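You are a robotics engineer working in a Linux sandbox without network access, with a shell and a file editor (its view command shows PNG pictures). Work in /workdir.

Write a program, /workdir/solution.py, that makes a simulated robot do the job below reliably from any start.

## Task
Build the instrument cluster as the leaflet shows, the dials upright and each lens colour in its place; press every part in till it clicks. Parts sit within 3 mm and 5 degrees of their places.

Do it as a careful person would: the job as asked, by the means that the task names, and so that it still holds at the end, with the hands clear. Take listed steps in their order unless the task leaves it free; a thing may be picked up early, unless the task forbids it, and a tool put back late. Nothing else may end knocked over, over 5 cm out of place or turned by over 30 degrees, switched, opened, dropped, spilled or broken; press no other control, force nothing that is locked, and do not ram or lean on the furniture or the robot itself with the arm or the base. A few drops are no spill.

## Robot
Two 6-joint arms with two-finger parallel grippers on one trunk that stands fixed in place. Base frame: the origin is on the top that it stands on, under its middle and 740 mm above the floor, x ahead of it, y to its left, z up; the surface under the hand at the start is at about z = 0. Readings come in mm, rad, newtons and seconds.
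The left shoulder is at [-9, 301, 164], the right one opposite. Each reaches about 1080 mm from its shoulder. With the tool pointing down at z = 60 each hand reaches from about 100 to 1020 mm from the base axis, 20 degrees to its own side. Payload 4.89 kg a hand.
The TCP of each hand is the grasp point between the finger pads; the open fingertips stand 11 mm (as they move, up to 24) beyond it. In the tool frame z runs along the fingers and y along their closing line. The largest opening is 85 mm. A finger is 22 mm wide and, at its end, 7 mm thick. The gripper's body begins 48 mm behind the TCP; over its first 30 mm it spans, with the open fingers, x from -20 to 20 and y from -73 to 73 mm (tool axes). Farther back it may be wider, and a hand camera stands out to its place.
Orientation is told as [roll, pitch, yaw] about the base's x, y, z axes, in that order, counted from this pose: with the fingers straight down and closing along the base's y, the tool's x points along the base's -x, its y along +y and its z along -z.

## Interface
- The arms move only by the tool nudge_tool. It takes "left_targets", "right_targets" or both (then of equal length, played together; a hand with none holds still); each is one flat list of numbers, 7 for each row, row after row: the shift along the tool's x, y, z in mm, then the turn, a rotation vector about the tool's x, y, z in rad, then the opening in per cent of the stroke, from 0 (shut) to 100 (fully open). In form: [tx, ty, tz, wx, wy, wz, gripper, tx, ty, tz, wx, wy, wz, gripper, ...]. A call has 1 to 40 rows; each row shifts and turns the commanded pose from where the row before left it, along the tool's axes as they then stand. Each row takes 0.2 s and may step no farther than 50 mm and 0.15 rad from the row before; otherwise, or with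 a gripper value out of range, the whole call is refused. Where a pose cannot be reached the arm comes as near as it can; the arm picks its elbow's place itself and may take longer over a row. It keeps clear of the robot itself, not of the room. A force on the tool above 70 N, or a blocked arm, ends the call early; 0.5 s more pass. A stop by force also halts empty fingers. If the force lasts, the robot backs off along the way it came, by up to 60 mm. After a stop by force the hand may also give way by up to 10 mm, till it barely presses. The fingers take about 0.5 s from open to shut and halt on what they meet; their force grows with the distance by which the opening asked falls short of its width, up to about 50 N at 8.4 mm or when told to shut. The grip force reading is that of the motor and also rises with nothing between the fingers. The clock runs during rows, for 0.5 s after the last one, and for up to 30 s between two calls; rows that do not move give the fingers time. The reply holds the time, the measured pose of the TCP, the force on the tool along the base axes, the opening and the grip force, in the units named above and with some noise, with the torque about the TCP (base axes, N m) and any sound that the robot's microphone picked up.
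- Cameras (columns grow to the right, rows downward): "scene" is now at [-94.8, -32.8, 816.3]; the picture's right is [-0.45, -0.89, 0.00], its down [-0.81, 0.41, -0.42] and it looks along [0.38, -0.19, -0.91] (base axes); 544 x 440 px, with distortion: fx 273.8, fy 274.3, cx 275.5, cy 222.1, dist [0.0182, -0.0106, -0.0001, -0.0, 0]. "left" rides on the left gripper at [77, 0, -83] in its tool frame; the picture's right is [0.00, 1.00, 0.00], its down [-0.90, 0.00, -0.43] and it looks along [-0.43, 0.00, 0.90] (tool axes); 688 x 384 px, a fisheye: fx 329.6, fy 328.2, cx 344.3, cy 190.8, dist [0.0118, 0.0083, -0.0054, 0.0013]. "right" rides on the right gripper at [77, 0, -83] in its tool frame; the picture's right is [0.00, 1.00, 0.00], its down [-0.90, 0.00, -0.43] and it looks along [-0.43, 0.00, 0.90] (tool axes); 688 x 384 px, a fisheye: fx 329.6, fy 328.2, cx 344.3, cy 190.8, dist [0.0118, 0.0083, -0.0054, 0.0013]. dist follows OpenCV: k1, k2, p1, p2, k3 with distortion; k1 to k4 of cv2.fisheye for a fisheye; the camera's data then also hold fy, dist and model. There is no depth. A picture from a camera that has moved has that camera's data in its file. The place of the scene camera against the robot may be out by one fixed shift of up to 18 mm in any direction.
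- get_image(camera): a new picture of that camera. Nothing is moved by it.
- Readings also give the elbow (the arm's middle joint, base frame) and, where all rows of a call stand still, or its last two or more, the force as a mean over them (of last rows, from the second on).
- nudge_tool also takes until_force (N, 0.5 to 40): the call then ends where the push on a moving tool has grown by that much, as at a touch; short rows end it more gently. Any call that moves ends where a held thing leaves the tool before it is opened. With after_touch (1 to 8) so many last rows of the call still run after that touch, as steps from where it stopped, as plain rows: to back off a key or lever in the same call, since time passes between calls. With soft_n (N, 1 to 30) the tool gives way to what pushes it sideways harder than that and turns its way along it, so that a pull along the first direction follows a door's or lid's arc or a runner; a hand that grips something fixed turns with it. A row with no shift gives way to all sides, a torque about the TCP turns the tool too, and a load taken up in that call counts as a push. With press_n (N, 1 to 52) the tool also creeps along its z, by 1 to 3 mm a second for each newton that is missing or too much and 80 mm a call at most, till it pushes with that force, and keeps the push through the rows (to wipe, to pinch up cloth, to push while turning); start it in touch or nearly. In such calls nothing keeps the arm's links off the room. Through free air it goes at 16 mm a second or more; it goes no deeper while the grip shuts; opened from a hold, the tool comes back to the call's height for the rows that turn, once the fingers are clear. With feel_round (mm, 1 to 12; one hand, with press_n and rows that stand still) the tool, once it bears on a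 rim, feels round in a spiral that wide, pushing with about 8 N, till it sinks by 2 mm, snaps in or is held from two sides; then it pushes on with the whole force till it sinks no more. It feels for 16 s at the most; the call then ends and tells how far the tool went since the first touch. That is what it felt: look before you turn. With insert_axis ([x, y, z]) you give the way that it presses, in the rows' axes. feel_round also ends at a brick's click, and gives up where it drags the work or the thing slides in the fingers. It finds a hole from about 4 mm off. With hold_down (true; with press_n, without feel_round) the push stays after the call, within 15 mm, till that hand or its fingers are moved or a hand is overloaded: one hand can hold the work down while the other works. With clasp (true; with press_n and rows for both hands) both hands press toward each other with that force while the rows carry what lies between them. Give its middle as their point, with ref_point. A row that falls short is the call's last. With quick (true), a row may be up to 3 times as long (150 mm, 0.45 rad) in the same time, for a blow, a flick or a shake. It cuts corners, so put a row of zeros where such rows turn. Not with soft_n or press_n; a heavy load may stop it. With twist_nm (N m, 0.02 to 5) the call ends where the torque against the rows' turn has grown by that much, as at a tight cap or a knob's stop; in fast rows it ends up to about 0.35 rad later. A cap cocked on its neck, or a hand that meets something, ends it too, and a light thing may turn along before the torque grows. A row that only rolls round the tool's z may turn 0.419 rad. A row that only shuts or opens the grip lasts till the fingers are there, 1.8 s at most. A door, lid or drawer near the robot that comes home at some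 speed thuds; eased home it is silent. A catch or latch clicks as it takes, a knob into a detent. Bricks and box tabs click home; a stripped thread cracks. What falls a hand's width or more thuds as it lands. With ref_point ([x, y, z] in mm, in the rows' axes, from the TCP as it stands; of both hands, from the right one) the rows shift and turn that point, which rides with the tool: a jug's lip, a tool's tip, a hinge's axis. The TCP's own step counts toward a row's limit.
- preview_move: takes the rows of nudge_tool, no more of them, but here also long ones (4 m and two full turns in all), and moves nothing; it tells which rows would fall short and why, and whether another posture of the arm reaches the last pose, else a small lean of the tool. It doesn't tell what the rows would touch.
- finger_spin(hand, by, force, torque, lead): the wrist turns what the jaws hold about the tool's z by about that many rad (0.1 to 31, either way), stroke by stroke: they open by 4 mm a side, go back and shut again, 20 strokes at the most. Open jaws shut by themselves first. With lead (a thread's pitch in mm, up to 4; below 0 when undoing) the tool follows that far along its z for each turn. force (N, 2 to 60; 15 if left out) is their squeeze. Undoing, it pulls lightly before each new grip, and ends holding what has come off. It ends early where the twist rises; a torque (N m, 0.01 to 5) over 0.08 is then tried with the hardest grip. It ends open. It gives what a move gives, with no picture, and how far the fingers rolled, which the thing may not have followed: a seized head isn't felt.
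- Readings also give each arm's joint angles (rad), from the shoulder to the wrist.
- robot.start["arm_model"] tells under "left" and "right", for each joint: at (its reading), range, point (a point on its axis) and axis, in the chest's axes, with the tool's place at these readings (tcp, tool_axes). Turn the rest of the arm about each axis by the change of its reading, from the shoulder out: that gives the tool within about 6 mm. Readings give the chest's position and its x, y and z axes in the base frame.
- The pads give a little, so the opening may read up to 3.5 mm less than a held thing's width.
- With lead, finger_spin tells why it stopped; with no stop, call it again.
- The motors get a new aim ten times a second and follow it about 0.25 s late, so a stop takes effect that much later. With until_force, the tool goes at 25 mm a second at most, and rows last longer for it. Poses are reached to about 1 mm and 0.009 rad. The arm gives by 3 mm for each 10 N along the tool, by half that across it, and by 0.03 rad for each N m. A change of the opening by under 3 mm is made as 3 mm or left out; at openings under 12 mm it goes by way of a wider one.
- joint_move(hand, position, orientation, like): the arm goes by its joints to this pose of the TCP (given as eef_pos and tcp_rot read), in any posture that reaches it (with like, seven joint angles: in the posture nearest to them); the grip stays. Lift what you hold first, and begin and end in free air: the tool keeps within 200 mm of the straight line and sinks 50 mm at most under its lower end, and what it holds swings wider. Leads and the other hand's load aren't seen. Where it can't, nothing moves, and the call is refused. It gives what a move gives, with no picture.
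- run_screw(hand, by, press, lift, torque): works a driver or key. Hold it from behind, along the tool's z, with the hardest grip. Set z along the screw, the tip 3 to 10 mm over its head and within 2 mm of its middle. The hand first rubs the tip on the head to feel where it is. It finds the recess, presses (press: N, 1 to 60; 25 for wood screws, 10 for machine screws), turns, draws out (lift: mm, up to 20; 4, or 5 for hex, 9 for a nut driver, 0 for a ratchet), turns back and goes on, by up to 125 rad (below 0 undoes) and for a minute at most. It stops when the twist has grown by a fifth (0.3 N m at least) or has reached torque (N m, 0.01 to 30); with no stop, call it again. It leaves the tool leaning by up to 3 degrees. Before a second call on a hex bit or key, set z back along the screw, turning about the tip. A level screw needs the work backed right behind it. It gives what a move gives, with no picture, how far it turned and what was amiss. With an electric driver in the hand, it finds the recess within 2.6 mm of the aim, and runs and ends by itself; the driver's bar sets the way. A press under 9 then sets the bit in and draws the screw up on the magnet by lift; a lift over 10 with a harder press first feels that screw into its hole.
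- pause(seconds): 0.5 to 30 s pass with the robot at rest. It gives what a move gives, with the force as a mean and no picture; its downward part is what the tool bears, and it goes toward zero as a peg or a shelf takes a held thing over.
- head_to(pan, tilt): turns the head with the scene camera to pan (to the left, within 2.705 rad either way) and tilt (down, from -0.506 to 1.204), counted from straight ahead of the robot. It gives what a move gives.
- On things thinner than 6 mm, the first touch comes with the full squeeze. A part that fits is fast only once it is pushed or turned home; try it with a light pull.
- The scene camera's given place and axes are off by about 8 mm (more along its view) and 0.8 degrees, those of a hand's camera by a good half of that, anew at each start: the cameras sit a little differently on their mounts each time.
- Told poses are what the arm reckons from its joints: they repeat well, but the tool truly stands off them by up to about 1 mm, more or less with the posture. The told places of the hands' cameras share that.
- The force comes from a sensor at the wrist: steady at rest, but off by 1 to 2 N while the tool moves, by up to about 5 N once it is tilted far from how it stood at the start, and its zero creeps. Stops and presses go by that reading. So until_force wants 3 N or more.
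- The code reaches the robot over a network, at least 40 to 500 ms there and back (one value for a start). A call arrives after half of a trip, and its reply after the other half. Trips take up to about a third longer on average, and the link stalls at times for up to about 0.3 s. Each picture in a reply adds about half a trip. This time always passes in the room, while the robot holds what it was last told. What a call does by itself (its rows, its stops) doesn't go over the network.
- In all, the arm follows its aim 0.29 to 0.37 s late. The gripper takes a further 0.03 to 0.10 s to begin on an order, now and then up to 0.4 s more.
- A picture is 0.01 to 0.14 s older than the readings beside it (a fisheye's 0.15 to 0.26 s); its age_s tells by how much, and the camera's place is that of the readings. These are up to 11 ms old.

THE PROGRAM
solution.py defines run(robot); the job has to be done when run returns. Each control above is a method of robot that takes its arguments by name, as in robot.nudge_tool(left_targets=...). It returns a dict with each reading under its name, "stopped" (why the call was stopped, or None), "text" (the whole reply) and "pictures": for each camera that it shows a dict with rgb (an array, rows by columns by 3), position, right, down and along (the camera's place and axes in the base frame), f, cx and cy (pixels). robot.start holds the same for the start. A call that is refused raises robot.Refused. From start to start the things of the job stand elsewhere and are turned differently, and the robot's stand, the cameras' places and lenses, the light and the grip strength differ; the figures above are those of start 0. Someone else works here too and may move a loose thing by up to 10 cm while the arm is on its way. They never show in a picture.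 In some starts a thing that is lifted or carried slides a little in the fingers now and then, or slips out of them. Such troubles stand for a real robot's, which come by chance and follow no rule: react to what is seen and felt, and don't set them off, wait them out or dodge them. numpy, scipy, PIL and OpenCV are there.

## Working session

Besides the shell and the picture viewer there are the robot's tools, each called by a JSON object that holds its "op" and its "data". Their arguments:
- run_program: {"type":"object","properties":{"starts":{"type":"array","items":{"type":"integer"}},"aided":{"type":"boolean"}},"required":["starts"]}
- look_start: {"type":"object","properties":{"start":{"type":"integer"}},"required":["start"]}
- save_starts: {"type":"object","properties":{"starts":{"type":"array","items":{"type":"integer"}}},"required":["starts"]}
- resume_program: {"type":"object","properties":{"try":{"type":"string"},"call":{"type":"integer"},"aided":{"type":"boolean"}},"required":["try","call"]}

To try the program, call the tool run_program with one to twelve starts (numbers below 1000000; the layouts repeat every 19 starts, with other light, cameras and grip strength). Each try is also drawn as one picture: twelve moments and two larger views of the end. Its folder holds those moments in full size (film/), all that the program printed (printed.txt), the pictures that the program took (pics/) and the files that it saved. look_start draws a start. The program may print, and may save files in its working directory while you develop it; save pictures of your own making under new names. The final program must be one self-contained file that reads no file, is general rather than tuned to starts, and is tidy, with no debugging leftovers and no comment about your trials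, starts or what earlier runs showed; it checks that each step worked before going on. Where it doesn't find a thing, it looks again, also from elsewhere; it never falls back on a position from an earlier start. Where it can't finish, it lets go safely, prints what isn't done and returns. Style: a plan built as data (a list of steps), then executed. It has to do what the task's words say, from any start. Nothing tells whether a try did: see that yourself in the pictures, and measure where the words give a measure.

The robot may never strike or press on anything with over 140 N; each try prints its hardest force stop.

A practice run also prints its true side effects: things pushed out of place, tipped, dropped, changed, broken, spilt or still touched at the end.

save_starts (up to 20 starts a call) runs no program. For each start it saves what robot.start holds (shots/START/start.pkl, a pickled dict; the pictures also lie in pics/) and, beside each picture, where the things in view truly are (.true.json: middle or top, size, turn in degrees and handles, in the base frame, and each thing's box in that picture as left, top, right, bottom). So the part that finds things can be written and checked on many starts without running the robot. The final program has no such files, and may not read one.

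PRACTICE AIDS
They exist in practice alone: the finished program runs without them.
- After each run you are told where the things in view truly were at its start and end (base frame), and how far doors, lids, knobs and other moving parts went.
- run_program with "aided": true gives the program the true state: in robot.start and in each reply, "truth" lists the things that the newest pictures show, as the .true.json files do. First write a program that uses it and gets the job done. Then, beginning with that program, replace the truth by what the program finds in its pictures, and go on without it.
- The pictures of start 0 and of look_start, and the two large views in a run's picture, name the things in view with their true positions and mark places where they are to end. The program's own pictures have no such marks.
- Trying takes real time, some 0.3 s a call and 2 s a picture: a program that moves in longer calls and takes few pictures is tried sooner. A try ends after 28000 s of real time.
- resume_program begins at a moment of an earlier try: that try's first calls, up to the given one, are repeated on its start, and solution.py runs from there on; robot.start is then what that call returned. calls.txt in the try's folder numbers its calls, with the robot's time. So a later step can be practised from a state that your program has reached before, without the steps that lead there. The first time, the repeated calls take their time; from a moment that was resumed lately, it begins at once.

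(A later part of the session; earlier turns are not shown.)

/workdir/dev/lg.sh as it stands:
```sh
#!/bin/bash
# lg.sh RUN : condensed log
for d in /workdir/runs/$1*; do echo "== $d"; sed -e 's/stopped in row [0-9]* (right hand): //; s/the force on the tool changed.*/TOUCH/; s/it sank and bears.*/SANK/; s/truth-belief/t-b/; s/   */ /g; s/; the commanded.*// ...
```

{"op": "run_program", "data": {"starts": [72,73,74,75,76,77,78,79,80], "aided": true}}

```text
start 72: the program ran to its end; ended at 987 s after 509 calls; force stops 3, the hardest at 70 N; side effects: none; picture: runs/030_start72/film.png
truly, at the start (base frame, mm): warning bulb middle [276.0, 25.0, 6.0], turned 151.0 degrees; warning bulb middle [246.0, -165.0, 6.0], turned -135.0 degrees; warning bulb middle [271.0, -323.0, 6.0], turned 146.0 degrees; warning bulb middle [94.0, -166.0, 6.0], turned 93.0 degrees; warning bulb middle [386.0, -379.0, 6.0], turned 78.0 degrees; speedometer middle [268.0, -48.0, 13.0], turned -168.0 degrees; fuel gauge middle [71.0, -97.0, 13.0], turned -84.0 degrees; cluster cover middle [254.0, -467.0, 20.0], turned -6.0 degrees; large bezel middle [386.0, -102.0, 7.0], turned -1.0 degrees; small bezel middle [399.0, -9.0, 7.0], turned 150.0 degrees; orange lens middle [169.0, -122.0, 8.0], turned 50.0 degrees; green lens middle [140.0, -295.0, 8.0], turned -8.0 degrees; blue lens middle [180.0, -232.0, 8.0], turned 67.0 degrees; red lens middle [453.0, -384.0, 8.0], turned -158.0 degrees; orange lens middle [436.0, -163.0, 8.0], turned 127.0 degrees; leaflet middle [618.0, -289.0, 133.0], turned -92.0 degrees
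truly, at the end (base frame, mm): warning bulb middle [307.0, -255.0, 32.0], turned 60.0 degrees; warning bulb middle [307.0, -319.0, 32.0], turned 59.0 degrees; warning bulb middle [307.0, -223.0, 32.0], turned 59.0 degrees; warning bulb middle [307.0, -287.0, 32.0], turned 60.0 degrees; speedometer middle [356.0, -220.0, 29.0], turned -90.0 degrees; fuel gauge middle [356.0, -297.0, 29.0], turned -89.0 degrees; cluster cover middle [339.0, -255.0, 42.0], turned -90.0 degrees; large bezel middle [354.0, -220.0, 50.0], turned -16.0 degrees; small bezel middle [354.0, -297.0, 50.0], turned 122.0 degrees; orange lens middle [307.0, -191.0, 51.0], turned -56.0 degrees; green lens middle [307.0, -223.0, 51.0], turned -162.0 degrees; blue lens middle [307.0, -255.0, 51.0], turned 112.0 degrees; red lens middle [307.0, -287.0, 51.0], turned -143.0 degrees; orange lens middle [307.0, -319.0, 51.0], turned 52.0 degrees; leaflet middle [618.0, -289.0, 133.0], turned -92.0 degrees; friction plate middle [275.0, -635.0, 12.0], turned -90.0 degrees
The green lens for hole 2: stopped in row 1 (right hand): the force on the tool passed its limit at 70 N (the readings are from after the stop); the commanded pose is now the measured one.
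calls 509 clock 987.2 cpu 54

start 73: the program ran to its end; ended at 933 s after 497 calls; force stops 0; side effects: none; picture: runs/030_start73/film.png
truly, at the start (base frame, mm): warning bulb middle [413.0, -350.0, 6.0], turned -143.0 degrees; warning bulb middle [458.0, -346.0, 6.0], turned 162.0 degrees; warning bulb middle [517.0, -506.0, 6.0], turned 152.0 degrees; warning bulb middle [80.0, -115.0, 6.0], turned 49.0 degrees; warning bulb middle [271.0, -127.0, 6.0], turned 96.0 degrees; speedometer middle [198.0, -108.0, 13.0], turned 121.0 degrees; fuel gauge middle [321.0, -76.0, 13.0], turned 1.0 degrees; cluster cover middle [267.0, -466.0, 20.0], turned -93.0 degrees; large bezel middle [457.0, -182.0, 7.0], turned -170.0 degrees; small bezel middle [285.0, 13.0, 7.0], turned -24.0 degrees; orange lens middle [442.0, -399.0, 8.0], turned -74.0 degrees; green lens middle [260.0, -310.0, 8.0], turned -52.0 degrees; blue lens middle [473.0, -247.0, 8.0], turned 35.0 degrees; red lens middle [403.0, -468.0, 8.0], turned -59.0 degrees; orange lens middle [133.0, -290.0, 8.0], turned -104.0 degrees; friction plate middle [408.0, -635.0, 12.0], turned -90.0 degrees
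truly, at the end (base frame, mm): warning bulb middle [307.0, -223.0, 32.0], turned 59.0 degrees; warning bulb middle [307.0, -255.0, 32.0], turned 59.0 degrees; warning bulb middle [307.0, -191.0, 32.0], turned 59.0 degrees; warning bulb middle [307.0, -287.0, 32.0], turned 61.0 degrees; speedometer middle [356.0, -220.0, 29.0], turned -90.0 degrees; fuel gauge middle [356.0, -297.0, 29.0], turned -91.0 degrees; cluster cover middle [339.0, -255.0, 42.0], turned -90.0 degrees; large bezel middle [354.0, -220.0, 50.0], turned 177.0 degrees; small bezel middle [354.0, -297.0, 50.0], turned -67.0 degrees; orange lens middle [307.0, -319.0, 51.0], turned -119.0 degrees; green lens middle [307.0, -223.0, 51.0], turned -36.0 degrees; blue lens middle [307.0, -255.0, 51.0], turned 96.0 degrees; red lens middle [307.0, -287.0, 51.0], turned -28.0 degrees; orange lens middle [307.0, -191.0, 51.0], turned 5.0 degrees; leaflet middle [623.0, -254.0, 133.0], turned -91.0 degrees; friction plate middle [275.0, -635.0, 12.0], turned -90.0 degrees
The orange lens for hole 1: the fingers closed to 0 mm instead of 22.
calls 497 clock 933.0 cpu 55

start 74: the program ran to its end; ended at 1095 s after 496 calls; force stops 0; side effects: none; picture: runs/030_start74/film.png
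truly, at the start (base frame, mm): warning bulb middle [276.0, -70.0, 6.0], turned -12.0 degrees; warning bulb middle [139.0, -161.0, 6.0], turned -117.0 degrees; warning bulb middle [307.0, 27.0, 6.0], turned -145.0 degrees; warning bulb middle [493.0, -475.0, 6.0], turned -42.0 degrees; warning bulb middle [122.0, -205.0, 6.0], turned -71.0 degrees; speedometer middle [433.0, 82.0, 13.0], turned 41.0 degrees; fuel gauge middle [226.0, 6.0, 13.0], turned 168.0 degrees; cluster cover middle [280.0, -426.0, 20.0], turned -90.0 degrees; large bezel middle [250.0, 98.0, 7.0], turned 179.0 degrees; small bezel middle [48.0, -104.0, 7.0], turned 166.0 degrees; orange lens middle [475.0, -351.0, 8.0], turned -34.0 degrees; green lens middle [426.0, -237.0, 8.0], turned -107.0 degrees; blue lens middle [372.0, -362.0, 8.0], turned -11.0 degrees; red lens middle [77.0, -288.0, 8.0], turned -164.0 degrees; orange lens middle [463.0, -173.0, 8.0], turned 47.0 degrees; friction plate middle [408.0, -585.0, 12.0], turned -90.0 degrees
truly, at the end (base frame, mm): warning bulb middle [307.0, -205.0, 32.0], turned 59.0 degrees; warning bulb middle [307.0, -141.0, 32.0], turned -73.0 degrees; warning bulb middle [307.0, -269.0, 32.0], turned 58.0 degrees; warning bulb middle [307.0, -237.0, 32.0], turned 60.0 degrees; warning bulb middle [307.0, -173.0, 32.0], turned -15.0 degrees; speedometer middle [356.0, -170.0, 29.0], turned -87.0 degrees; fuel gauge middle [356.0, -247.0, 29.0], turned -88.0 degrees; cluster cover middle [339.0, -205.0, 42.0], turned -90.0 degrees; large bezel middle [354.0, -170.0, 50.0], turned 136.0 degrees; small bezel middle [354.0, -247.0, 50.0], turned 109.0 degrees; orange lens middle [307.0, -269.0, 51.0], turned 39.0 degrees; green lens middle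 [307.0, -173.0, 51.0], turned -92.0 degrees; blue lens middle [307.0, -205.0, 51.0], turned 64.0 degrees; red lens middle [307.0, -237.0, 51.0], turned -13.0 degrees; orange lens middle [307.0, -141.0, 51.0], turned 93.0 degrees; leaflet middle [616.0, -207.0, 133.0], turned -92.0 degrees
The speedometer for the left well: stopped in row 13 (right hand): the held thing left the tool; the commanded pose is now the measured one.
calls 496 clock 1094.7 cpu 70

start 75: the program ran to its end; ended at 1003 s after 451 calls; force stops 0; side effects: none; picture: runs/030_start75/film.png
truly, at the start (base frame, mm): warning bulb middle [392.0, -17.0, 6.0], turned 147.0 degrees; warning bulb middle [373.0, -407.0, 6.0], turned -28.0 degrees; warning bulb middle [412.0, -284.0, 6.0], turned 7.0 degrees; warning bulb middle [168.0, -22.0, 6.0], turned 71.0 degrees; warning bulb middle [416.0, -375.0, 6.0], turned 143.0 degrees; speedometer middle [279.0, -55.0, 13.0], turned -135.0 degrees; fuel gauge middle [152.0, -171.0, 13.0], turned 14.0 degrees; cluster cover middle [248.0, -465.0, 20.0], turned -85.0 degrees; large bezel middle [165.0, -316.0, 7.0], turned 94.0 degrees; small bezel middle [431.0, -106.0, 7.0], turned -17.0 degrees; orange lens middle [454.0, -489.0, 8.0], turned -156.0 degrees; green lens middle [434.0, -220.0, 8.0], turned 157.0 degrees; blue lens middle [112.0, -250.0, 8.0], turned 88.0 degrees; red lens middle [484.0, -381.0, 8.0], turned -130.0 degrees; orange lens middle [463.0, -286.0, 8.0], turned -5.0 degrees; footrest nut middle [313.0, 85.0, 7.0], turned -90.0 degrees
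truly, at the end (base frame, mm): warning bulb middle [307.0, -255.0, 32.0], turned 58.0 degrees; warning bulb middle [307.0, -223.0, 32.0], turned 62.0 degrees; warning bulb middle [307.0, -191.0, 32.0], turned 58.0 degrees; warning bulb middle [307.0, -287.0, 32.0], turned 60.0 degrees; warning bulb middle [307.0, -319.0, 32.0], turned 60.0 degrees; speedometer middle [356.0, -220.0, 29.0], turned -89.0 degrees; fuel gauge middle [356.0, -297.0, 29.0], turned -90.0 degrees; cluster cover middle [339.0, -255.0, 42.0], turned -90.0 degrees; large bezel middle [354.0, -220.0, 50.0], turned -142.0 degrees; small bezel middle [354.0, -297.0, 50.0], turned -45.0 degrees; orange lens middle [307.0, -319.0, 51.0], turned 174.0 degrees; green lens middle [307.0, -223.0, 51.0], turned 157.0 degrees; blue lens middle [307.0, -255.0, 51.0], turned 73.0 degrees; red lens middle [307.0, -287.0, 51.0], turned -85.0 degrees; orange lens middle [307.0, -191.0, 51.0], turned 56.0 degrees; leaflet middle [626.0, -323.0, 133.0], turned -91.0 degrees
calls 451 clock 1002.7 cpu 49

start 76: the program ran to its end; ended at 900 s after 445 calls; force stops 0; side effects: none; picture: runs/030_start76/film.png
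truly, at the start (base frame, mm): warning bulb middle [368.0, 99.0, 6.0], turned -45.0 degrees; warning bulb middle [354.0, -319.0, 6.0], turned 156.0 degrees; warning bulb middle [412.0, -371.0, 6.0], turned 52.0 degrees; warning bulb middle [448.0, -488.0, 6.0], turned -88.0 degrees; warning bulb middle [399.0, -438.0, 6.0], turned 173.0 degrees; speedometer middle [99.0, -220.0, 13.0], turned 104.0 degrees; fuel gauge middle [254.0, -45.0, 13.0], turned -24.0 degrees; cluster cover middle [224.0, -412.0, 20.0], turned -90.0 degrees; large bezel middle [138.0, -1.0, 7.0], turned -162.0 degrees; small bezel middle [372.0, -30.0, 7.0], turned -131.0 degrees; orange lens middle [189.0, -70.0, 8.0], turned 28.0 degrees; green lens middle [381.0, -257.0, 8.0], turned -155.0 degrees; blue lens middle [369.0, -201.0, 8.0], turned 49.0 degrees; red lens middle [350.0, -465.0, 8.0], turned 76.0 degrees; orange lens middle [59.0, -290.0, 8.0], turned -147.0 degrees; leaflet middle [572.0, -141.0, 133.0], turned -87.0 degrees
truly, at the end (base frame, mm): warning bulb middle [257.0, -173.0, 32.0], turned 58.0 degrees; warning bulb middle [257.0, -269.0, 32.0], turned 59.0 degrees; warning bulb middle [257.0, -237.0, 32.0], turned 59.0 degrees; warning bulb middle [257.0, -141.0, 32.0], turned -29.0 degrees; warning bulb middle [257.0, -205.0, 32.0], turned 61.0 degrees; speedometer middle [306.0, -170.0, 29.0], turned -92.0 degrees; fuel gauge middle [306.0, -247.0, 29.0], turned -90.0 degrees; cluster cover middle [289.0, -205.0, 42.0], turned -90.0 degrees; large bezel middle [304.0, -170.0, 50.0], turned 81.0 degrees; small bezel middle [304.0, -247.0, 50.0], turned -144.0 degrees; orange lens middle [257.0, -269.0, 51.0], turned 42.0 degrees; green lens middle [257.0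, -173.0, 51.0], turned -139.0 degrees; blue lens middle [257.0, -205.0, 51.0], turned 109.0 degrees; red lens middle [257.0, -237.0, 51.0], turned 122.0 degrees; orange lens middle [257.0, -141.0, 51.0], turned 49.0 degrees; leaflet middle [572.0, -141.0, 133.0], turned -87.0 degrees
calls 445 clock 899.7 cpu 51

start 77: the program ran to its end; ended at 967 s after 659 calls; force stops 0; side effects: pressed on fr bolt with the arm or base; picture: runs/030_start77/film.png
truly, at the start (base frame, mm): warning bulb middle [372.0, -549.0, 6.0], turned 87.0 degrees; warning bulb middle [137.0, -163.0, 6.0], turned -65.0 degrees; warning bulb middle [178.0, -226.0, 6.0], turned 170.0 degrees; warning bulb middle [222.0, -374.0, 6.0], turned 46.0 degrees; warning bulb middle [131.0, -326.0, 6.0], turned -70.0 degrees; speedometer middle [221.0, -161.0, 13.0], turned -116.0 degrees; fuel gauge middle [340.0, -258.0, 13.0], turned 54.0 degrees; cluster cover middle [107.0, -567.0, 20.0], turned 175.0 degrees; large bezel middle [338.0, -163.0, 7.0], turned 163.0 degrees; small bezel middle [387.0, -409.0, 7.0], turned -114.0 degrees; orange lens middle [124.0, -281.0, 8.0], turned -69.0 degrees; green lens middle [345.0, -588.0, 8.0], turned -179.0 degrees; blue lens middle [268.0, -647.0, 8.0], turned 17.0 degrees; red lens middle [397.0, -659.0, 8.0], turned 10.0 degrees; orange lens middle [421.0, -545.0, 8.0], turned -163.0 degrees; clutch spring middle [183.0, -891.0, 12.0], turned -90.0 degrees
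truly, at the end (base frame, mm): warning bulb middle [257.0, -437.0, 32.0], turned -1.0 degrees; warning bulb middle [257.0, -341.0, 32.0], turned 45.0 degrees; warning bulb middle [257.0, -469.0, 32.0], turned 62.0 degrees; warning bulb middle [257.0, -405.0, 32.0], turned 15.0 degrees; warning bulb middle [257.0, -373.0, 32.0], turned 16.0 degrees; speedometer middle [306.0, -370.0, 29.0], turned -90.0 degrees; fuel gauge middle [306.0, -447.0, 29.0], turned -88.0 degrees; cluster cover middle [289.0, -405.0, 42.0], turned -90.0 degrees; large bezel middle [304.0, -370.0, 50.0], turned 134.0 degrees; small bezel middle [304.0, -447.0, 50.0], turned -113.0 degrees; orange lens middle [124.0, -281.0, 8.0], turned -69.0 degrees; green lens middle [257.0, -373.0, 51.0], turned 76.0 degrees; blue lens middle [268.0, -647.0, 8.0], turned 17.0 degrees; red lens middle [257.0, -437.0, 53.0], turned 117.0 degrees; orange lens middle [421.0, -545.0, 8.0], turned -163.0 degrees; friction plate middle [225.0, -785.0, 12.0], turned -90.0 degrees
The red lens for hole 4: the hand cannot get there.
The red lens for hole 4: the hand cannot get there.
The red lens for hole 4: the hand cannot get there.
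The red lens for hole 4: it is not to be seen.
Stopped: the red lens would not go into hole 4.
Not done: the red lens is not in hole 4.
Not done: the orange lens is not in hole 1.
Not done: the blue lens is not in hole 3.
Not done: the orange lens is not in hole 5.
calls 659 clock 966.8 cpu 100

start 78: the program ran to its end; ended at 844 s after 435 calls; force stops 0; side effects: none; picture: runs/030_start78/film.png
truly, at the start (base frame, mm): warning bulb middle [472.0, -354.0, 6.0], turned 105.0 degrees; warning bulb middle [422.0, -107.0, 6.0], turned 116.0 degrees; warning bulb middle [420.0, -185.0, 6.0], turned -116.0 degrees; warning bulb middle [398.0, -23.0, 6.0], turned 162.0 degrees; warning bulb middle [279.0, -321.0, 6.0], turned 104.0 degrees; speedometer middle [197.0, -91.0, 13.0], turned -88.0 degrees; fuel gauge middle [492.0, 24.0, 13.0], turned -100.0 degrees; cluster cover middle [252.0, -460.0, 20.0], turned 123.0 degrees; large bezel middle [250.0, 8.0, 7.0], turned -43.0 degrees; small bezel middle [324.0, -96.0, 7.0], turned -130.0 degrees; orange lens middle [423.0, -241.0, 8.0], turned -146.0 degrees; green lens middle [477.0, -296.0, 8.0], turned 73.0 degrees; blue lens middle [157.0, -214.0, 8.0], turned 38.0 degrees; red lens middle [508.0, -504.0, 8.0], turned 154.0 degrees; orange lens middle [435.0, -403.0, 8.0], turned -113.0 degrees; friction plate middle [408.0, -635.0, 12.0], turned -90.0 degrees
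truly, at the end (base frame, mm): warning bulb middle [307.0, -287.0, 32.0], turned 59.0 degrees; warning bulb middle [307.0, -319.0, 32.0], turned 58.0 degrees; warning bulb middle [307.0, -255.0, 32.0], turned 59.0 degrees; warning bulb middle [307.0, -191.0, 32.0], turned -28.0 degrees; warning bulb middle [307.0, -223.0, 32.0], turned 59.0 degrees; speedometer middle [356.0, -220.0, 29.0], turned -91.0 degrees; fuel gauge middle [356.0, -297.0, 29.0], turned -90.0 degrees; cluster cover middle [339.0, -255.0, 42.0], turned -90.0 degrees; large bezel middle [354.0, -220.0, 50.0], turned -71.0 degrees; small bezel middle [354.0, -297.0, 50.0], turned -158.0 degrees; orange lens middle [307.0, -319.0, 51.0], turned 155.0 degrees; green lens middle [307.0, -223.0, 51.0], turned 88.0 degrees; blue lens middle [307.0, -255.0, 51.0], turned 69.0 degrees; red lens middle [307.0, -287.0, 51.0], turned -176.0 degrees; orange lens middle [308.0, -191.0, 51.0], turned -38.0 degrees; leaflet middle [616.0, -243.0, 133.0], turned -88.0 degrees
calls 435 clock 843.9 cpu 52

start 79: the program ran to its end; ended at 764 s after 434 calls; force stops 0; side effects: none; picture: runs/030_start79/film.png
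truly, at the start (base frame, mm): warning bulb middle [271.0, -221.0, 6.0], turned -144.0 degrees; warning bulb middle [182.0, -126.0, 6.0], turned 10.0 degrees; warning bulb middle [313.0, -121.0, 6.0], turned 28.0 degrees; warning bulb middle [272.0, -266.0, 6.0], turned -171.0 degrees; warning bulb middle [431.0, -140.0, 6.0], turned -6.0 degrees; speedometer middle [230.0, 47.0, 13.0], turned -71.0 degrees; fuel gauge middle [413.0, -64.0, 13.0], turned -79.0 degrees; cluster cover middle [226.0, -470.0, 20.0], turned -154.0 degrees; large bezel middle [326.0, -24.0, 7.0], turned -86.0 degrees; small bezel middle [135.0, -208.0, 7.0], turned 133.0 degrees; orange lens middle [430.0, -207.0, 8.0], turned 115.0 degrees; green lens middle [384.0, -414.0, 8.0], turned -32.0 degrees; blue lens middle [123.0, -290.0, 8.0], turned -139.0 degrees; red lens middle [450.0, -256.0, 8.0], turned 45.0 degrees; orange lens middle [470.0, -380.0, 8.0], turned 124.0 degrees; clutch spring middle [337.0, -741.0, 12.0], turned -90.0 degrees
truly, at the end (base frame, mm): warning bulb middle [307.0, -191.0, 32.0], turned -28.0 degrees; warning bulb middle [307.0, -255.0, 32.0], turned 60.0 degrees; warning bulb middle [307.0, -287.0, 32.0], turned 59.0 degrees; warning bulb middle [307.0, -223.0, 32.0], turned 59.0 degrees; warning bulb middle [307.0, -319.0, 32.0], turned 59.0 degrees; speedometer middle [356.0, -220.0, 29.0], turned -88.0 degrees; fuel gauge middle [356.0, -297.0, 29.0], turned -89.0 degrees; cluster cover middle [339.0, -255.0, 42.0], turned -90.0 degrees; large bezel middle [354.0, -220.0, 50.0], turned -113.0 degrees; small bezel middle [354.0, -297.0, 50.0], turned 105.0 degrees; orange lens middle [307.0, -319.0, 51.0], turned 41.0 degrees; green lens middle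 [307.0, -223.0, 51.0], turned 13.0 degrees; blue lens middle [307.0, -255.0, 51.0], turned -4.0 degrees; red lens middle [307.0, -287.0, 51.0], turned 45.0 degrees; orange lens middle [307.0, -191.0, 51.0], turned 80.0 degrees; leaflet middle [615.0, -270.0, 133.0], turned -90.0 degrees
calls 434 clock 763.9 cpu 50

start 80: the program ran to its end; ended at 787 s after 415 calls; force stops 0; side effects: none; picture: runs/030_start80/film.png
truly, at the start (base frame, mm): warning bulb middle [473.0, -341.0, 6.0], turned -93.0 degrees; warning bulb middle [439.0, -194.0, 6.0], turned 142.0 degrees; warning bulb middle [105.0, -231.0, 6.0], turned -17.0 degrees; warning bulb middle [155.0, -270.0, 6.0], turned -141.0 degrees; warning bulb middle [187.0, -107.0, 6.0], turned 96.0 degrees; speedometer middle [226.0, 12.0, 13.0], turned -152.0 degrees; fuel gauge middle [316.0, 4.0, 13.0], turned 137.0 degrees; cluster cover middle [296.0, -454.0, 20.0], turned -98.0 degrees; large bezel middle [440.0, -70.0, 7.0], turned 114.0 degrees; small bezel middle [98.0, -169.0, 7.0], turned -138.0 degrees; orange lens middle [319.0, -70.0, 8.0], turned -90.0 degrees; green lens middle [167.0, -513.0, 8.0], turned -13.0 degrees; blue lens middle [256.0, -332.0, 8.0], turned 113.0 degrees; red lens middle [455.0, -271.0, 8.0], turned -29.0 degrees; orange lens middle [447.0, -436.0, 8.0], turned -110.0 degrees; clutch spring middle [285.0, -741.0, 12.0], turned -90.0 degrees
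truly, at the end (base frame, mm): warning bulb middle [307.0, -319.0, 32.0], turned 59.0 degrees; warning bulb middle [307.0, -223.0, 32.0], turned 61.0 degrees; warning bulb middle [307.0, -287.0, 32.0], turned 60.0 degrees; warning bulb middle [307.0, -255.0, 32.0], turned 60.0 degrees; warning bulb middle [307.0, -191.0, 32.0], turned -29.0 degrees; speedometer middle [356.0, -220.0, 29.0], turned -88.0 degrees; fuel gauge middle [356.0, -297.0, 29.0], turned -88.0 degrees; cluster cover middle [339.0, -255.0, 42.0], turned -90.0 degrees; large bezel middle [354.0, -220.0, 50.0], turned 100.0 degrees; small bezel middle [354.0, -297.0, 50.0], turned 178.0 degrees; orange lens middle [307.0, -319.0, 51.0], turned -179.0 degrees; green lens middle [307.0, -223.0, 51.0], turned -177.0 degrees; blue lens middle [307.0, -255.0, 51.0], turned 174.0 degrees; red lens middle [307.0, -287.0, 51.0], turned -29.0 degrees; orange lens middle [307.0, -191.0, 51.0], turned -35.0 degrees; leaflet middle [609.0, -251.0, 133.0], turned -86.0 degrees
calls 415 clock 786.7 cpu 50
```

```bash
cd /workdir; dev/lg.sh 030_start72 | grep -B3 -A3 "limit at" | cut -c1-150; dev/lg.sh 030_start74 | grep -B4 -A12 "left the tool" | cut -c1-150 | head -22; dev/lg.sh 030_start77 | sed -n '/STEP green/,$p' | cut -c1-190 | head -36
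```

```text
 273 527 lowered at [ 354 -220 17] az-229 lean0.00 w55 fit1 edge0 room5.0 free30 miss [ 0.4 0. 10.1]
 274 537 {'press_n': 48, 'feel_round': 4} [ 350.6 -219.9 45.7] F [ 0. -0. -0.] w 55.0 [] SANK
 275 540 {'press_n': 52} [ 350.9 -219.8 44.6] F [-11. -4. 52.] w 55.4 [] 
 276 541 {} [ 351. -219.6 44.6] F [-2. -2. 4.] w 55.0 [] the force on the tool passed its limit at 70 N (the readings are from after the stop)
 276 541 release miss [-1.1 1.1 -6. ] F [-2. -2. 4.]
 282 553 {'until_force': 5} [ 353.6 -220.2 66.5] F [ 0. -1. 1.] w 37.1 [] TOUCH
 282 553 lowered at [ 354 -220 17] DRAG[0. 0. 0.] az15 lean0.00 w37 fit0 edge0 room5.0 free30 miss [-0.1 0. 1.1]
--
 360 722 release miss [ 0.2 0. -3.4] F [ 3. -0. 6.]
 370 736 {'until_force': 5} [ 353.4 -220.2 80. ] F [-1. -2. 0.] w 46.4 [] TOUCH
 370 736 lowered at [ 354 -220 45] DRAG[0. 0. 0.] az15 lean0.00 w46 fit0 edge0 room5.0 free30 miss [-0.3 0. -0.2]
 371 738 {'press_n': 52} [ 353.7 -219.7 80.2] F [ 2. -1. 2.] w 36.3 ['heard: snap'] the force on the tool passed its limit at 70 N (the readings are f
 374 742 {'until_force': 5} [ 354.3 -219.7 78.7] F [-0. -1. 0.] w 46.0 [] TOUCH
 375 744 PRESS_HOME large bezel True
 375 744 STEP small bezel the right window
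--
 392 776 release miss [ 0.1 0.1 -2.9] F [ 0. -1. 0.]
 394 778 STEP green lens hole 2
 398 786 take at [ 140 -295 1] az-135 lean-0.30 w22 fit1 edge0 room5.0 free13 score 0.91
 402 794 {} [ 146.6 -289. 37.6] F [ 2. -0. 7.] w 18.3 [] the force on the tool passed its limit at 70 N (the readings are from after the stop)
 402 794 SAY The green lens for hole 2: the force on the tool passed its limit at 70 N (the readings are from after the stop)
 402 794 RECOVER
 404 796 preview: right hand would fall short: row 7, 8, 9 (row 7: the arm would meet the robot's body; short by 1.0 mm and 0.07 rad; another postur
 405 796 preview: right hand would fall short: row 6, 7, 8, 9, 10, 11, 12, 13, 14, 15, 16, 17, 18, 19, 20, 21, 22, 23, 24, 25, 26, 27, 28, 29, 30, 3
 237 520 release miss [-0. -0.2 -0.1] F [-1. 0. 0.]
 239 524 STEP speedometer the left well
 243 531 take at [434 81 1] az80 lean0.00 w55 fit1 edge0 room5.0 free30 score 0.98
 247 541 gripped 55.7
 249 545 {} [423.2 -14.8 74.8] F [-1. 1. -0.] w 0.0 [] the held thing left the tool
 249 545 SAY The speedometer for the left well: the held thing left the tool
 249 545 RECOVER
 250 547 SURVEY
 291 621 take at [439 9 1] az0 lean0.00 w55 fit1 edge0 room5.0 free30 score 0.98
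 295 632 gripped 55.7
 301 644 {'until_force': 5} [ 354.2 -169.7 53.1] F [-1. 1. 0.] w 55.7 [] TOUCH
 301 644 lowered at [ 354 -170 16] az-129 lean0.00 w55 fit1 edge0 room5.0 free30 miss [-0.3 0.1 1.8]
 302 652 {'press_n': 48, 'feel_round': 4} [ 354.4 -169.9 51.5] F [-1. 1. 0.] w 55.3 ['heard: snap'] SANK
 303 653 release miss [-0.1 -0. 0.2] F [-1. 1. -0.]
 305 657 STEP fuel gauge the right well
 310 671 take at [226 7 1] az51 lean0.00 w45 fit1 edge0 room5.0 free30 score 0.99
 314 681 gripped 45.6
 317 690 {'until_force': 5} [ 355.5 -247.5 54.4] F [-2. 1. 2.] w 45.6 [] TOUCH
--
 355 788 release miss [ 0.5 0.2 -2.7] F [3. 1. 9.]
 367 808 {'until_force': 5} [ 353.7 -170. 80.1] F [-1. 1. 1.] w 46.4 [] TOUCH
 367 808 lowered at [ 354 -170 44] DRAG[0. 0. 0.] az15 lean0.00 w46 fit0 edge0 room5.0 free30 miss [-0.5 0.3 0.1]
 351 663 STEP green lens hole 2
 355 668 take at [ 344 -589 1] az-59 lean0.00 w22 fit1 edge0 room5.0 free30 score 0.80
 359 675 gripped 22.1
 368 690 {'until_force': 5} [ 258. -373.2 78.6] F [-1. -0. -0.] w 22.1 [] TOUCH
 368 690 lowered at [ 257 -373 43] az-164 lean0.00 w22 fit1 edge0 room3.0 free30 miss [ 0.6 -0.1 4.7]
 369 696 {'press_n': 35, 'feel_round': 4} [ 257.9 -372.8 74.8] F [-0. -0. 1.] w 22.1 ['heard: snap'] SANK
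 370 697 release miss [ 0. -0.1 0.9] F [-0. -1. 1.]
 372 699 STEP red lens hole 4
 376 707 take at [ 397 -659 1] az-59 lean0.00 w22 fit1 edge0 room5.0 free30 score 0.85
 381 715 gripped 21.6
 382 715 preview: right hand would fall short: row 23, 24 (row 23: the arm would meet the robot's body; short by 5.0 mm and 0.052 rad; another postu
 383 715 preview: right hand would fall short: row 23, 24, 25, 26 (row 23: the arm would meet the robot's body; short by 11.0 mm and 0.105 rad; anot
   (36 previews)
 417 715 SAY The red lens for hole 4: the hand cannot get there.
 417 715 RECOVER
 423 730 {'until_force': 5} [ 380.5 -601.5 32. ] F [ 0. -1. 1.] w 21.6 [] TOUCH
 423 730 lowered at [ 380 -600 1] az-60 lean0.00 w22 fit1 edge0 room5.0 free30 miss [ 0.1 -0.8 0. ]
 423 730 release miss [ 0.1 -0.8 0. ] F [ 0. -1. 1.]
 429 736 take at [ 380 -601 1] az-44 lean0.00 w22 fit1 edge0 room5.0 free30 score 0.88
 433 744 gripped 22.1
 434 744 preview: right hand would fall short: row 23, 24 (row 23: the arm would meet the robot's body; short by 4.0 mm and 0.052 rad; another postu
 435 744 preview: right hand would fall short: row 23, 24, 25, 26 (row 23: the arm would meet the robot's body; short by 10.0 mm and 0.105 rad; anot
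   (36 previews)
 469 744 SAY The red lens for hole 4: the hand cannot get there.
 469 744 RECOVER
 475 759 {'until_force': 5} [ 399.7 -480.2 30.7] F [ 0. -0. 1.] w 22.1 [] TOUCH
 475 759 lowered at [ 400 -480 1] az-44 lean0.00 w22 fit1 edge0 room5.0 free30 miss [ 0.1 -0.6 -0.1]
 475 759 release miss [ 0.1 -0.6 -0.1] F [ 0. -0. 1.]
 481 765 take at [ 400 -480 1] az-29 lean0.00 w22 fit1 edge0 room5.0 free30 score 0.93
 485 772 gripped 21.6
 486 772 preview: right hand would fall short: row 22, 23, 24 (row 22: the arm would meet the robot's body; short by 4.0 mm and 0.087 rad; another p
 487 772 preview: right hand would fall short: row 22, 23, 24, 25 (row 22: the arm would meet the robot's body; short by 9.0 mm and 0.157 rad; anoth
   (9 previews)
 503 788 {'until_force': 5} [ 257.6 -437.2 76. ] F [ 0. -1. 1.] w 21.6 [] TOUCH
 503 788 lowered at [ 257 -437 43] az74 lean0.00 w22 fit1 edge0 room2.5 free25 miss [0.4 0.3 2. ]
 504 801 {'press_n': 35, 'feel_round': 4} [ 257. -437.9 75.4] F [ 0. -0. 10.] w 21.6 [] 
```

View /workdir/runs/030_start77/film.png

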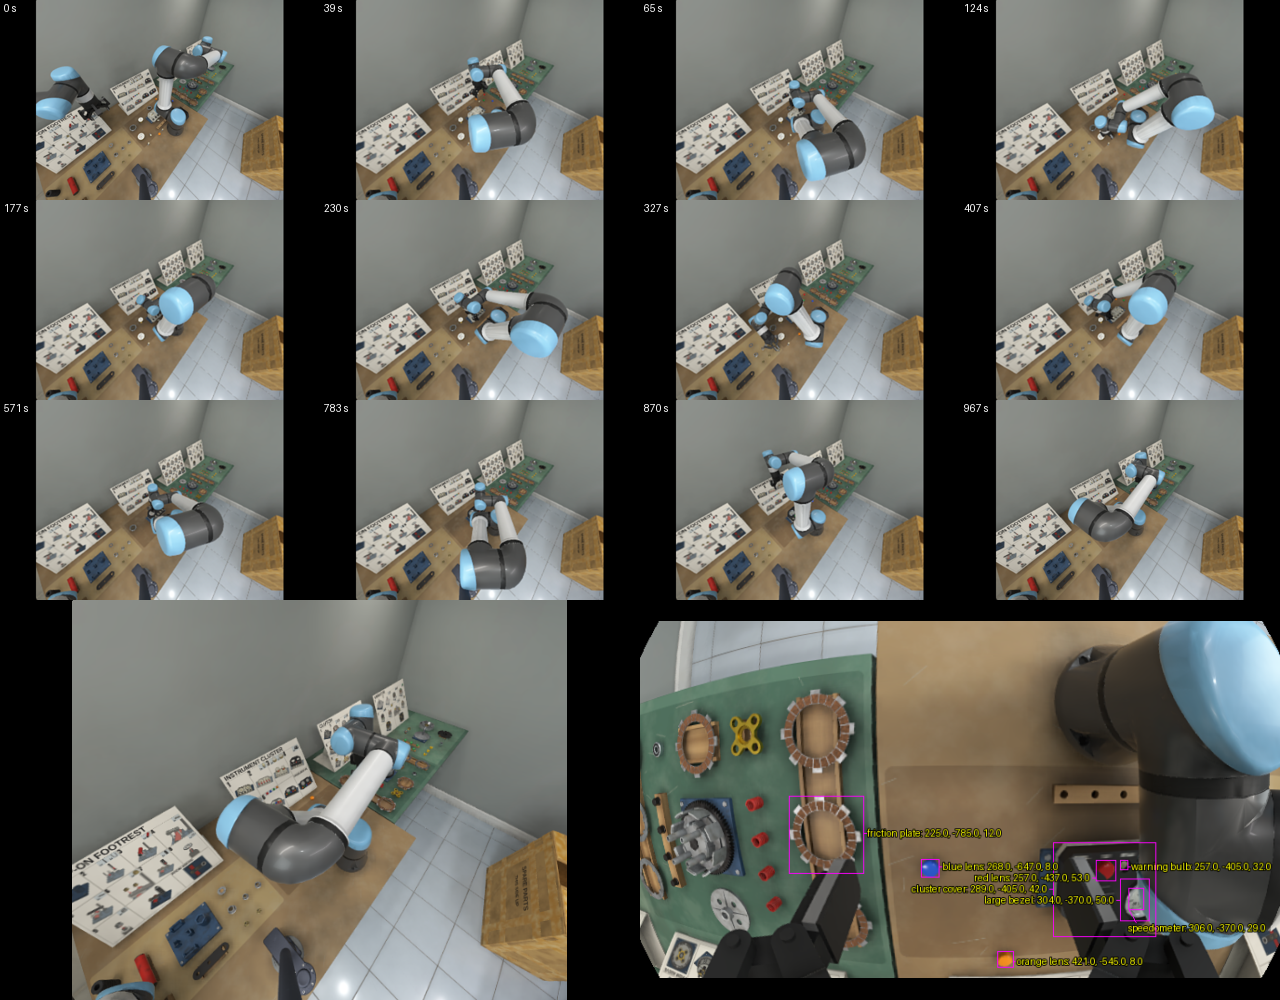

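```bash
cd /workdir && ls -la src dev && wc -l src/*.py
```

```text
dev:
total 5192
drwxr-xr-x 2 agent agent    4096 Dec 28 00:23 .
drwxr-xr-x 9 agent agent    4096 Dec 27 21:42 ..
-rw-r--r-- 1 agent agent    1254 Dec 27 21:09 base0.py
-rw-r--r-- 1 agent agent    2654 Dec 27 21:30 base1.py
-rwxr-xr-x 1 agent agent     199 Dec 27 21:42 build.sh
-rw-r--r-- 1 agent agent     851 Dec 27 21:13 cal4.pkl
-rw-r--r-- 1 agent agent     960 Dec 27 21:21 cal7.pkl
-rw-r--r-- 1 agent agent    2121 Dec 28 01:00 d1.py
-rw-r--r-- 1 agent agent     697 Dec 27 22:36 d2.py
-rw-r--r-- 1 agent agent     466 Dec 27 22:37 d3.py
-rw-r--r-- 1 agent agent    1588 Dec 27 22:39 d4.py
-rw-r--r-- 1 agent agent    1370 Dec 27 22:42 d5.py
-rw-r--r-- 1 agent agent    4613 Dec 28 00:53 data.py
-rw-r--r-- 1 agent agent  260677 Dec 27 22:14 det.pkl
-rw-r--r-- 1 agent agent     473 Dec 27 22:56 e1.py
-rw-r--r-- 1 agent agent     326 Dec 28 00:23 ed.py
-rw-r--r-- 1 agent agent    1756 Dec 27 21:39 lay.py
-rwxr-xr-x 1 agent agent     391 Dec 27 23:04 lg.sh
-rw-r--r-- 1 agent agent     175 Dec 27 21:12 m1.py
-rw-r--r-- 1 agent agent    1761 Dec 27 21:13 m2.py
-rw-r--r-- 1 agent agent     366 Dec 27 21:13 m3.py
-rw-r--r-- 1 agent agent     906 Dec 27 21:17 m4.py
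-rw-r--r-- 1 agent agent    4397 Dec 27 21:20 m5.py
-rw-r--r-- 1 agent agent    1138 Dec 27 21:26 m6.py
-rw-r--r-- 1 agent agent 2177043 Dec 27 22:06 map_c.pkl
-rw-r--r-- 1 agent agent 2563315 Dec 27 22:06 map_d.pkl
-rw-r--r-- 1 agent agent     555 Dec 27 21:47 p1.py
-rw-r--r-- 1 agent agent    1035 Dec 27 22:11 p10.py
-rw-r--r-- 1 agent agent    1595 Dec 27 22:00 p11.py
-rw-r--r-- 1 agent agent     600 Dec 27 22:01 p12.py
-rw-r--r-- 1 agent agent     773 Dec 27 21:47 p2.py
-rw-r--r-- 1 agent agent    1601 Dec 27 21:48 p3.py
-rw-r--r-- 1 agent agent     711 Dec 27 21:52 p4.py
-rw-r--r-- 1 agent agent    1481 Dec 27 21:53 p5.py
-rw-r--r-- 1 agent agent     532 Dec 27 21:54 p6.py
-rw-r--r-- 1 agent agent    3361 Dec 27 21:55 p7.py
-rw-r--r-- 1 agent agent    1099 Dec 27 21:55 p8.py
-rw-r--r-- 1 agent agent     922 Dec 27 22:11 p9.py
-rw-r--r-- 1 agent agent   68717 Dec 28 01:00 prog.py
-rw-r--r-- 1 agent agent     925 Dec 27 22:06 q1.py
-rw-r--r-- 1 agent agent    1377 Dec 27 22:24 q10.py
-rw-r--r-- 1 agent agent     731 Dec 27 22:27 q11.py
-rw-r--r-- 1 agent agent    2002 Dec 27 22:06 q2.py
-rw-r--r-- 1 agent agent    1036 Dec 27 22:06 q3.py
-rw-r--r-- 1 agent agent     588 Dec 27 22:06 q4.py
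-rw-r--r-- 1 agent agent    1557 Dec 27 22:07 q5.py
-rw-r--r-- 1 agent agent     902 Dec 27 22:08 q6.py
-rw-r--r-- 1 agent agent     706 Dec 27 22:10 q7.py
-rw-r--r-- 1 agent agent     616 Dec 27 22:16 q8.py
-rw-r--r-- 1 agent agent    1995 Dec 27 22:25 q9.py
-rwxr-xr-x 1 agent agent     649 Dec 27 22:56 resume.sh
-rw-r--r-- 1 agent agent     803 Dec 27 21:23 sheet.py
-rw-r--r-- 1 agent agent     284 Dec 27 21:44 sv.py
-rw-r--r-- 1 agent agent    1431 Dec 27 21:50 t_close.py
-rw-r--r-- 1 agent agent    5701 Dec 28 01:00 t_log.py
-rw-r--r-- 1 agent agent    1247 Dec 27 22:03 t_map.py
-rw-r--r-- 1 agent agent     445 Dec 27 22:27 t_prep.py
-rw-r--r-- 1 agent agent     759 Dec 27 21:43 t_survey.py
-rw-r--r-- 1 agent agent    1831 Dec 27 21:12 tools.py
-rw-r--r-- 1 agent agent     466 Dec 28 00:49 v.py

src:
total 92
drwxr-xr-x 2 agent agent  4096 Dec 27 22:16 .
drwxr-xr-x 9 agent agent  4096 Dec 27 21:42 ..
-rw-r--r-- 1 agent agent  2584 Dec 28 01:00 a_geometry.py
-rw-r--r-- 1 agent agent 10561 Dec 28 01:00 b_arm.py
-rw-r--r-- 1 agent agent  5333 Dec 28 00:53 c_view.py
-rw-r--r-- 1 agent agent 14504 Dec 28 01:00 d_parts.py
-rw-r--r-- 1 agent agent  7847 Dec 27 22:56 e_find.py
-rw-r--r-- 1 agent agent  4877 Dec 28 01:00 f_bench.py
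-rw-r--r-- 1 agent agent  8878 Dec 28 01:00 g_plan.py
-rw-r--r-- 1 agent agent 14133 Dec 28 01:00 h_work.py
   83 src/a_geometry.py
  200 src/b_arm.py
  111 src/c_view.py
  272 src/d_parts.py
  152 src/e_find.py
   85 src/f_bench.py
  168 src/g_plan.py
  317 src/h_work.py
 1388 total
```

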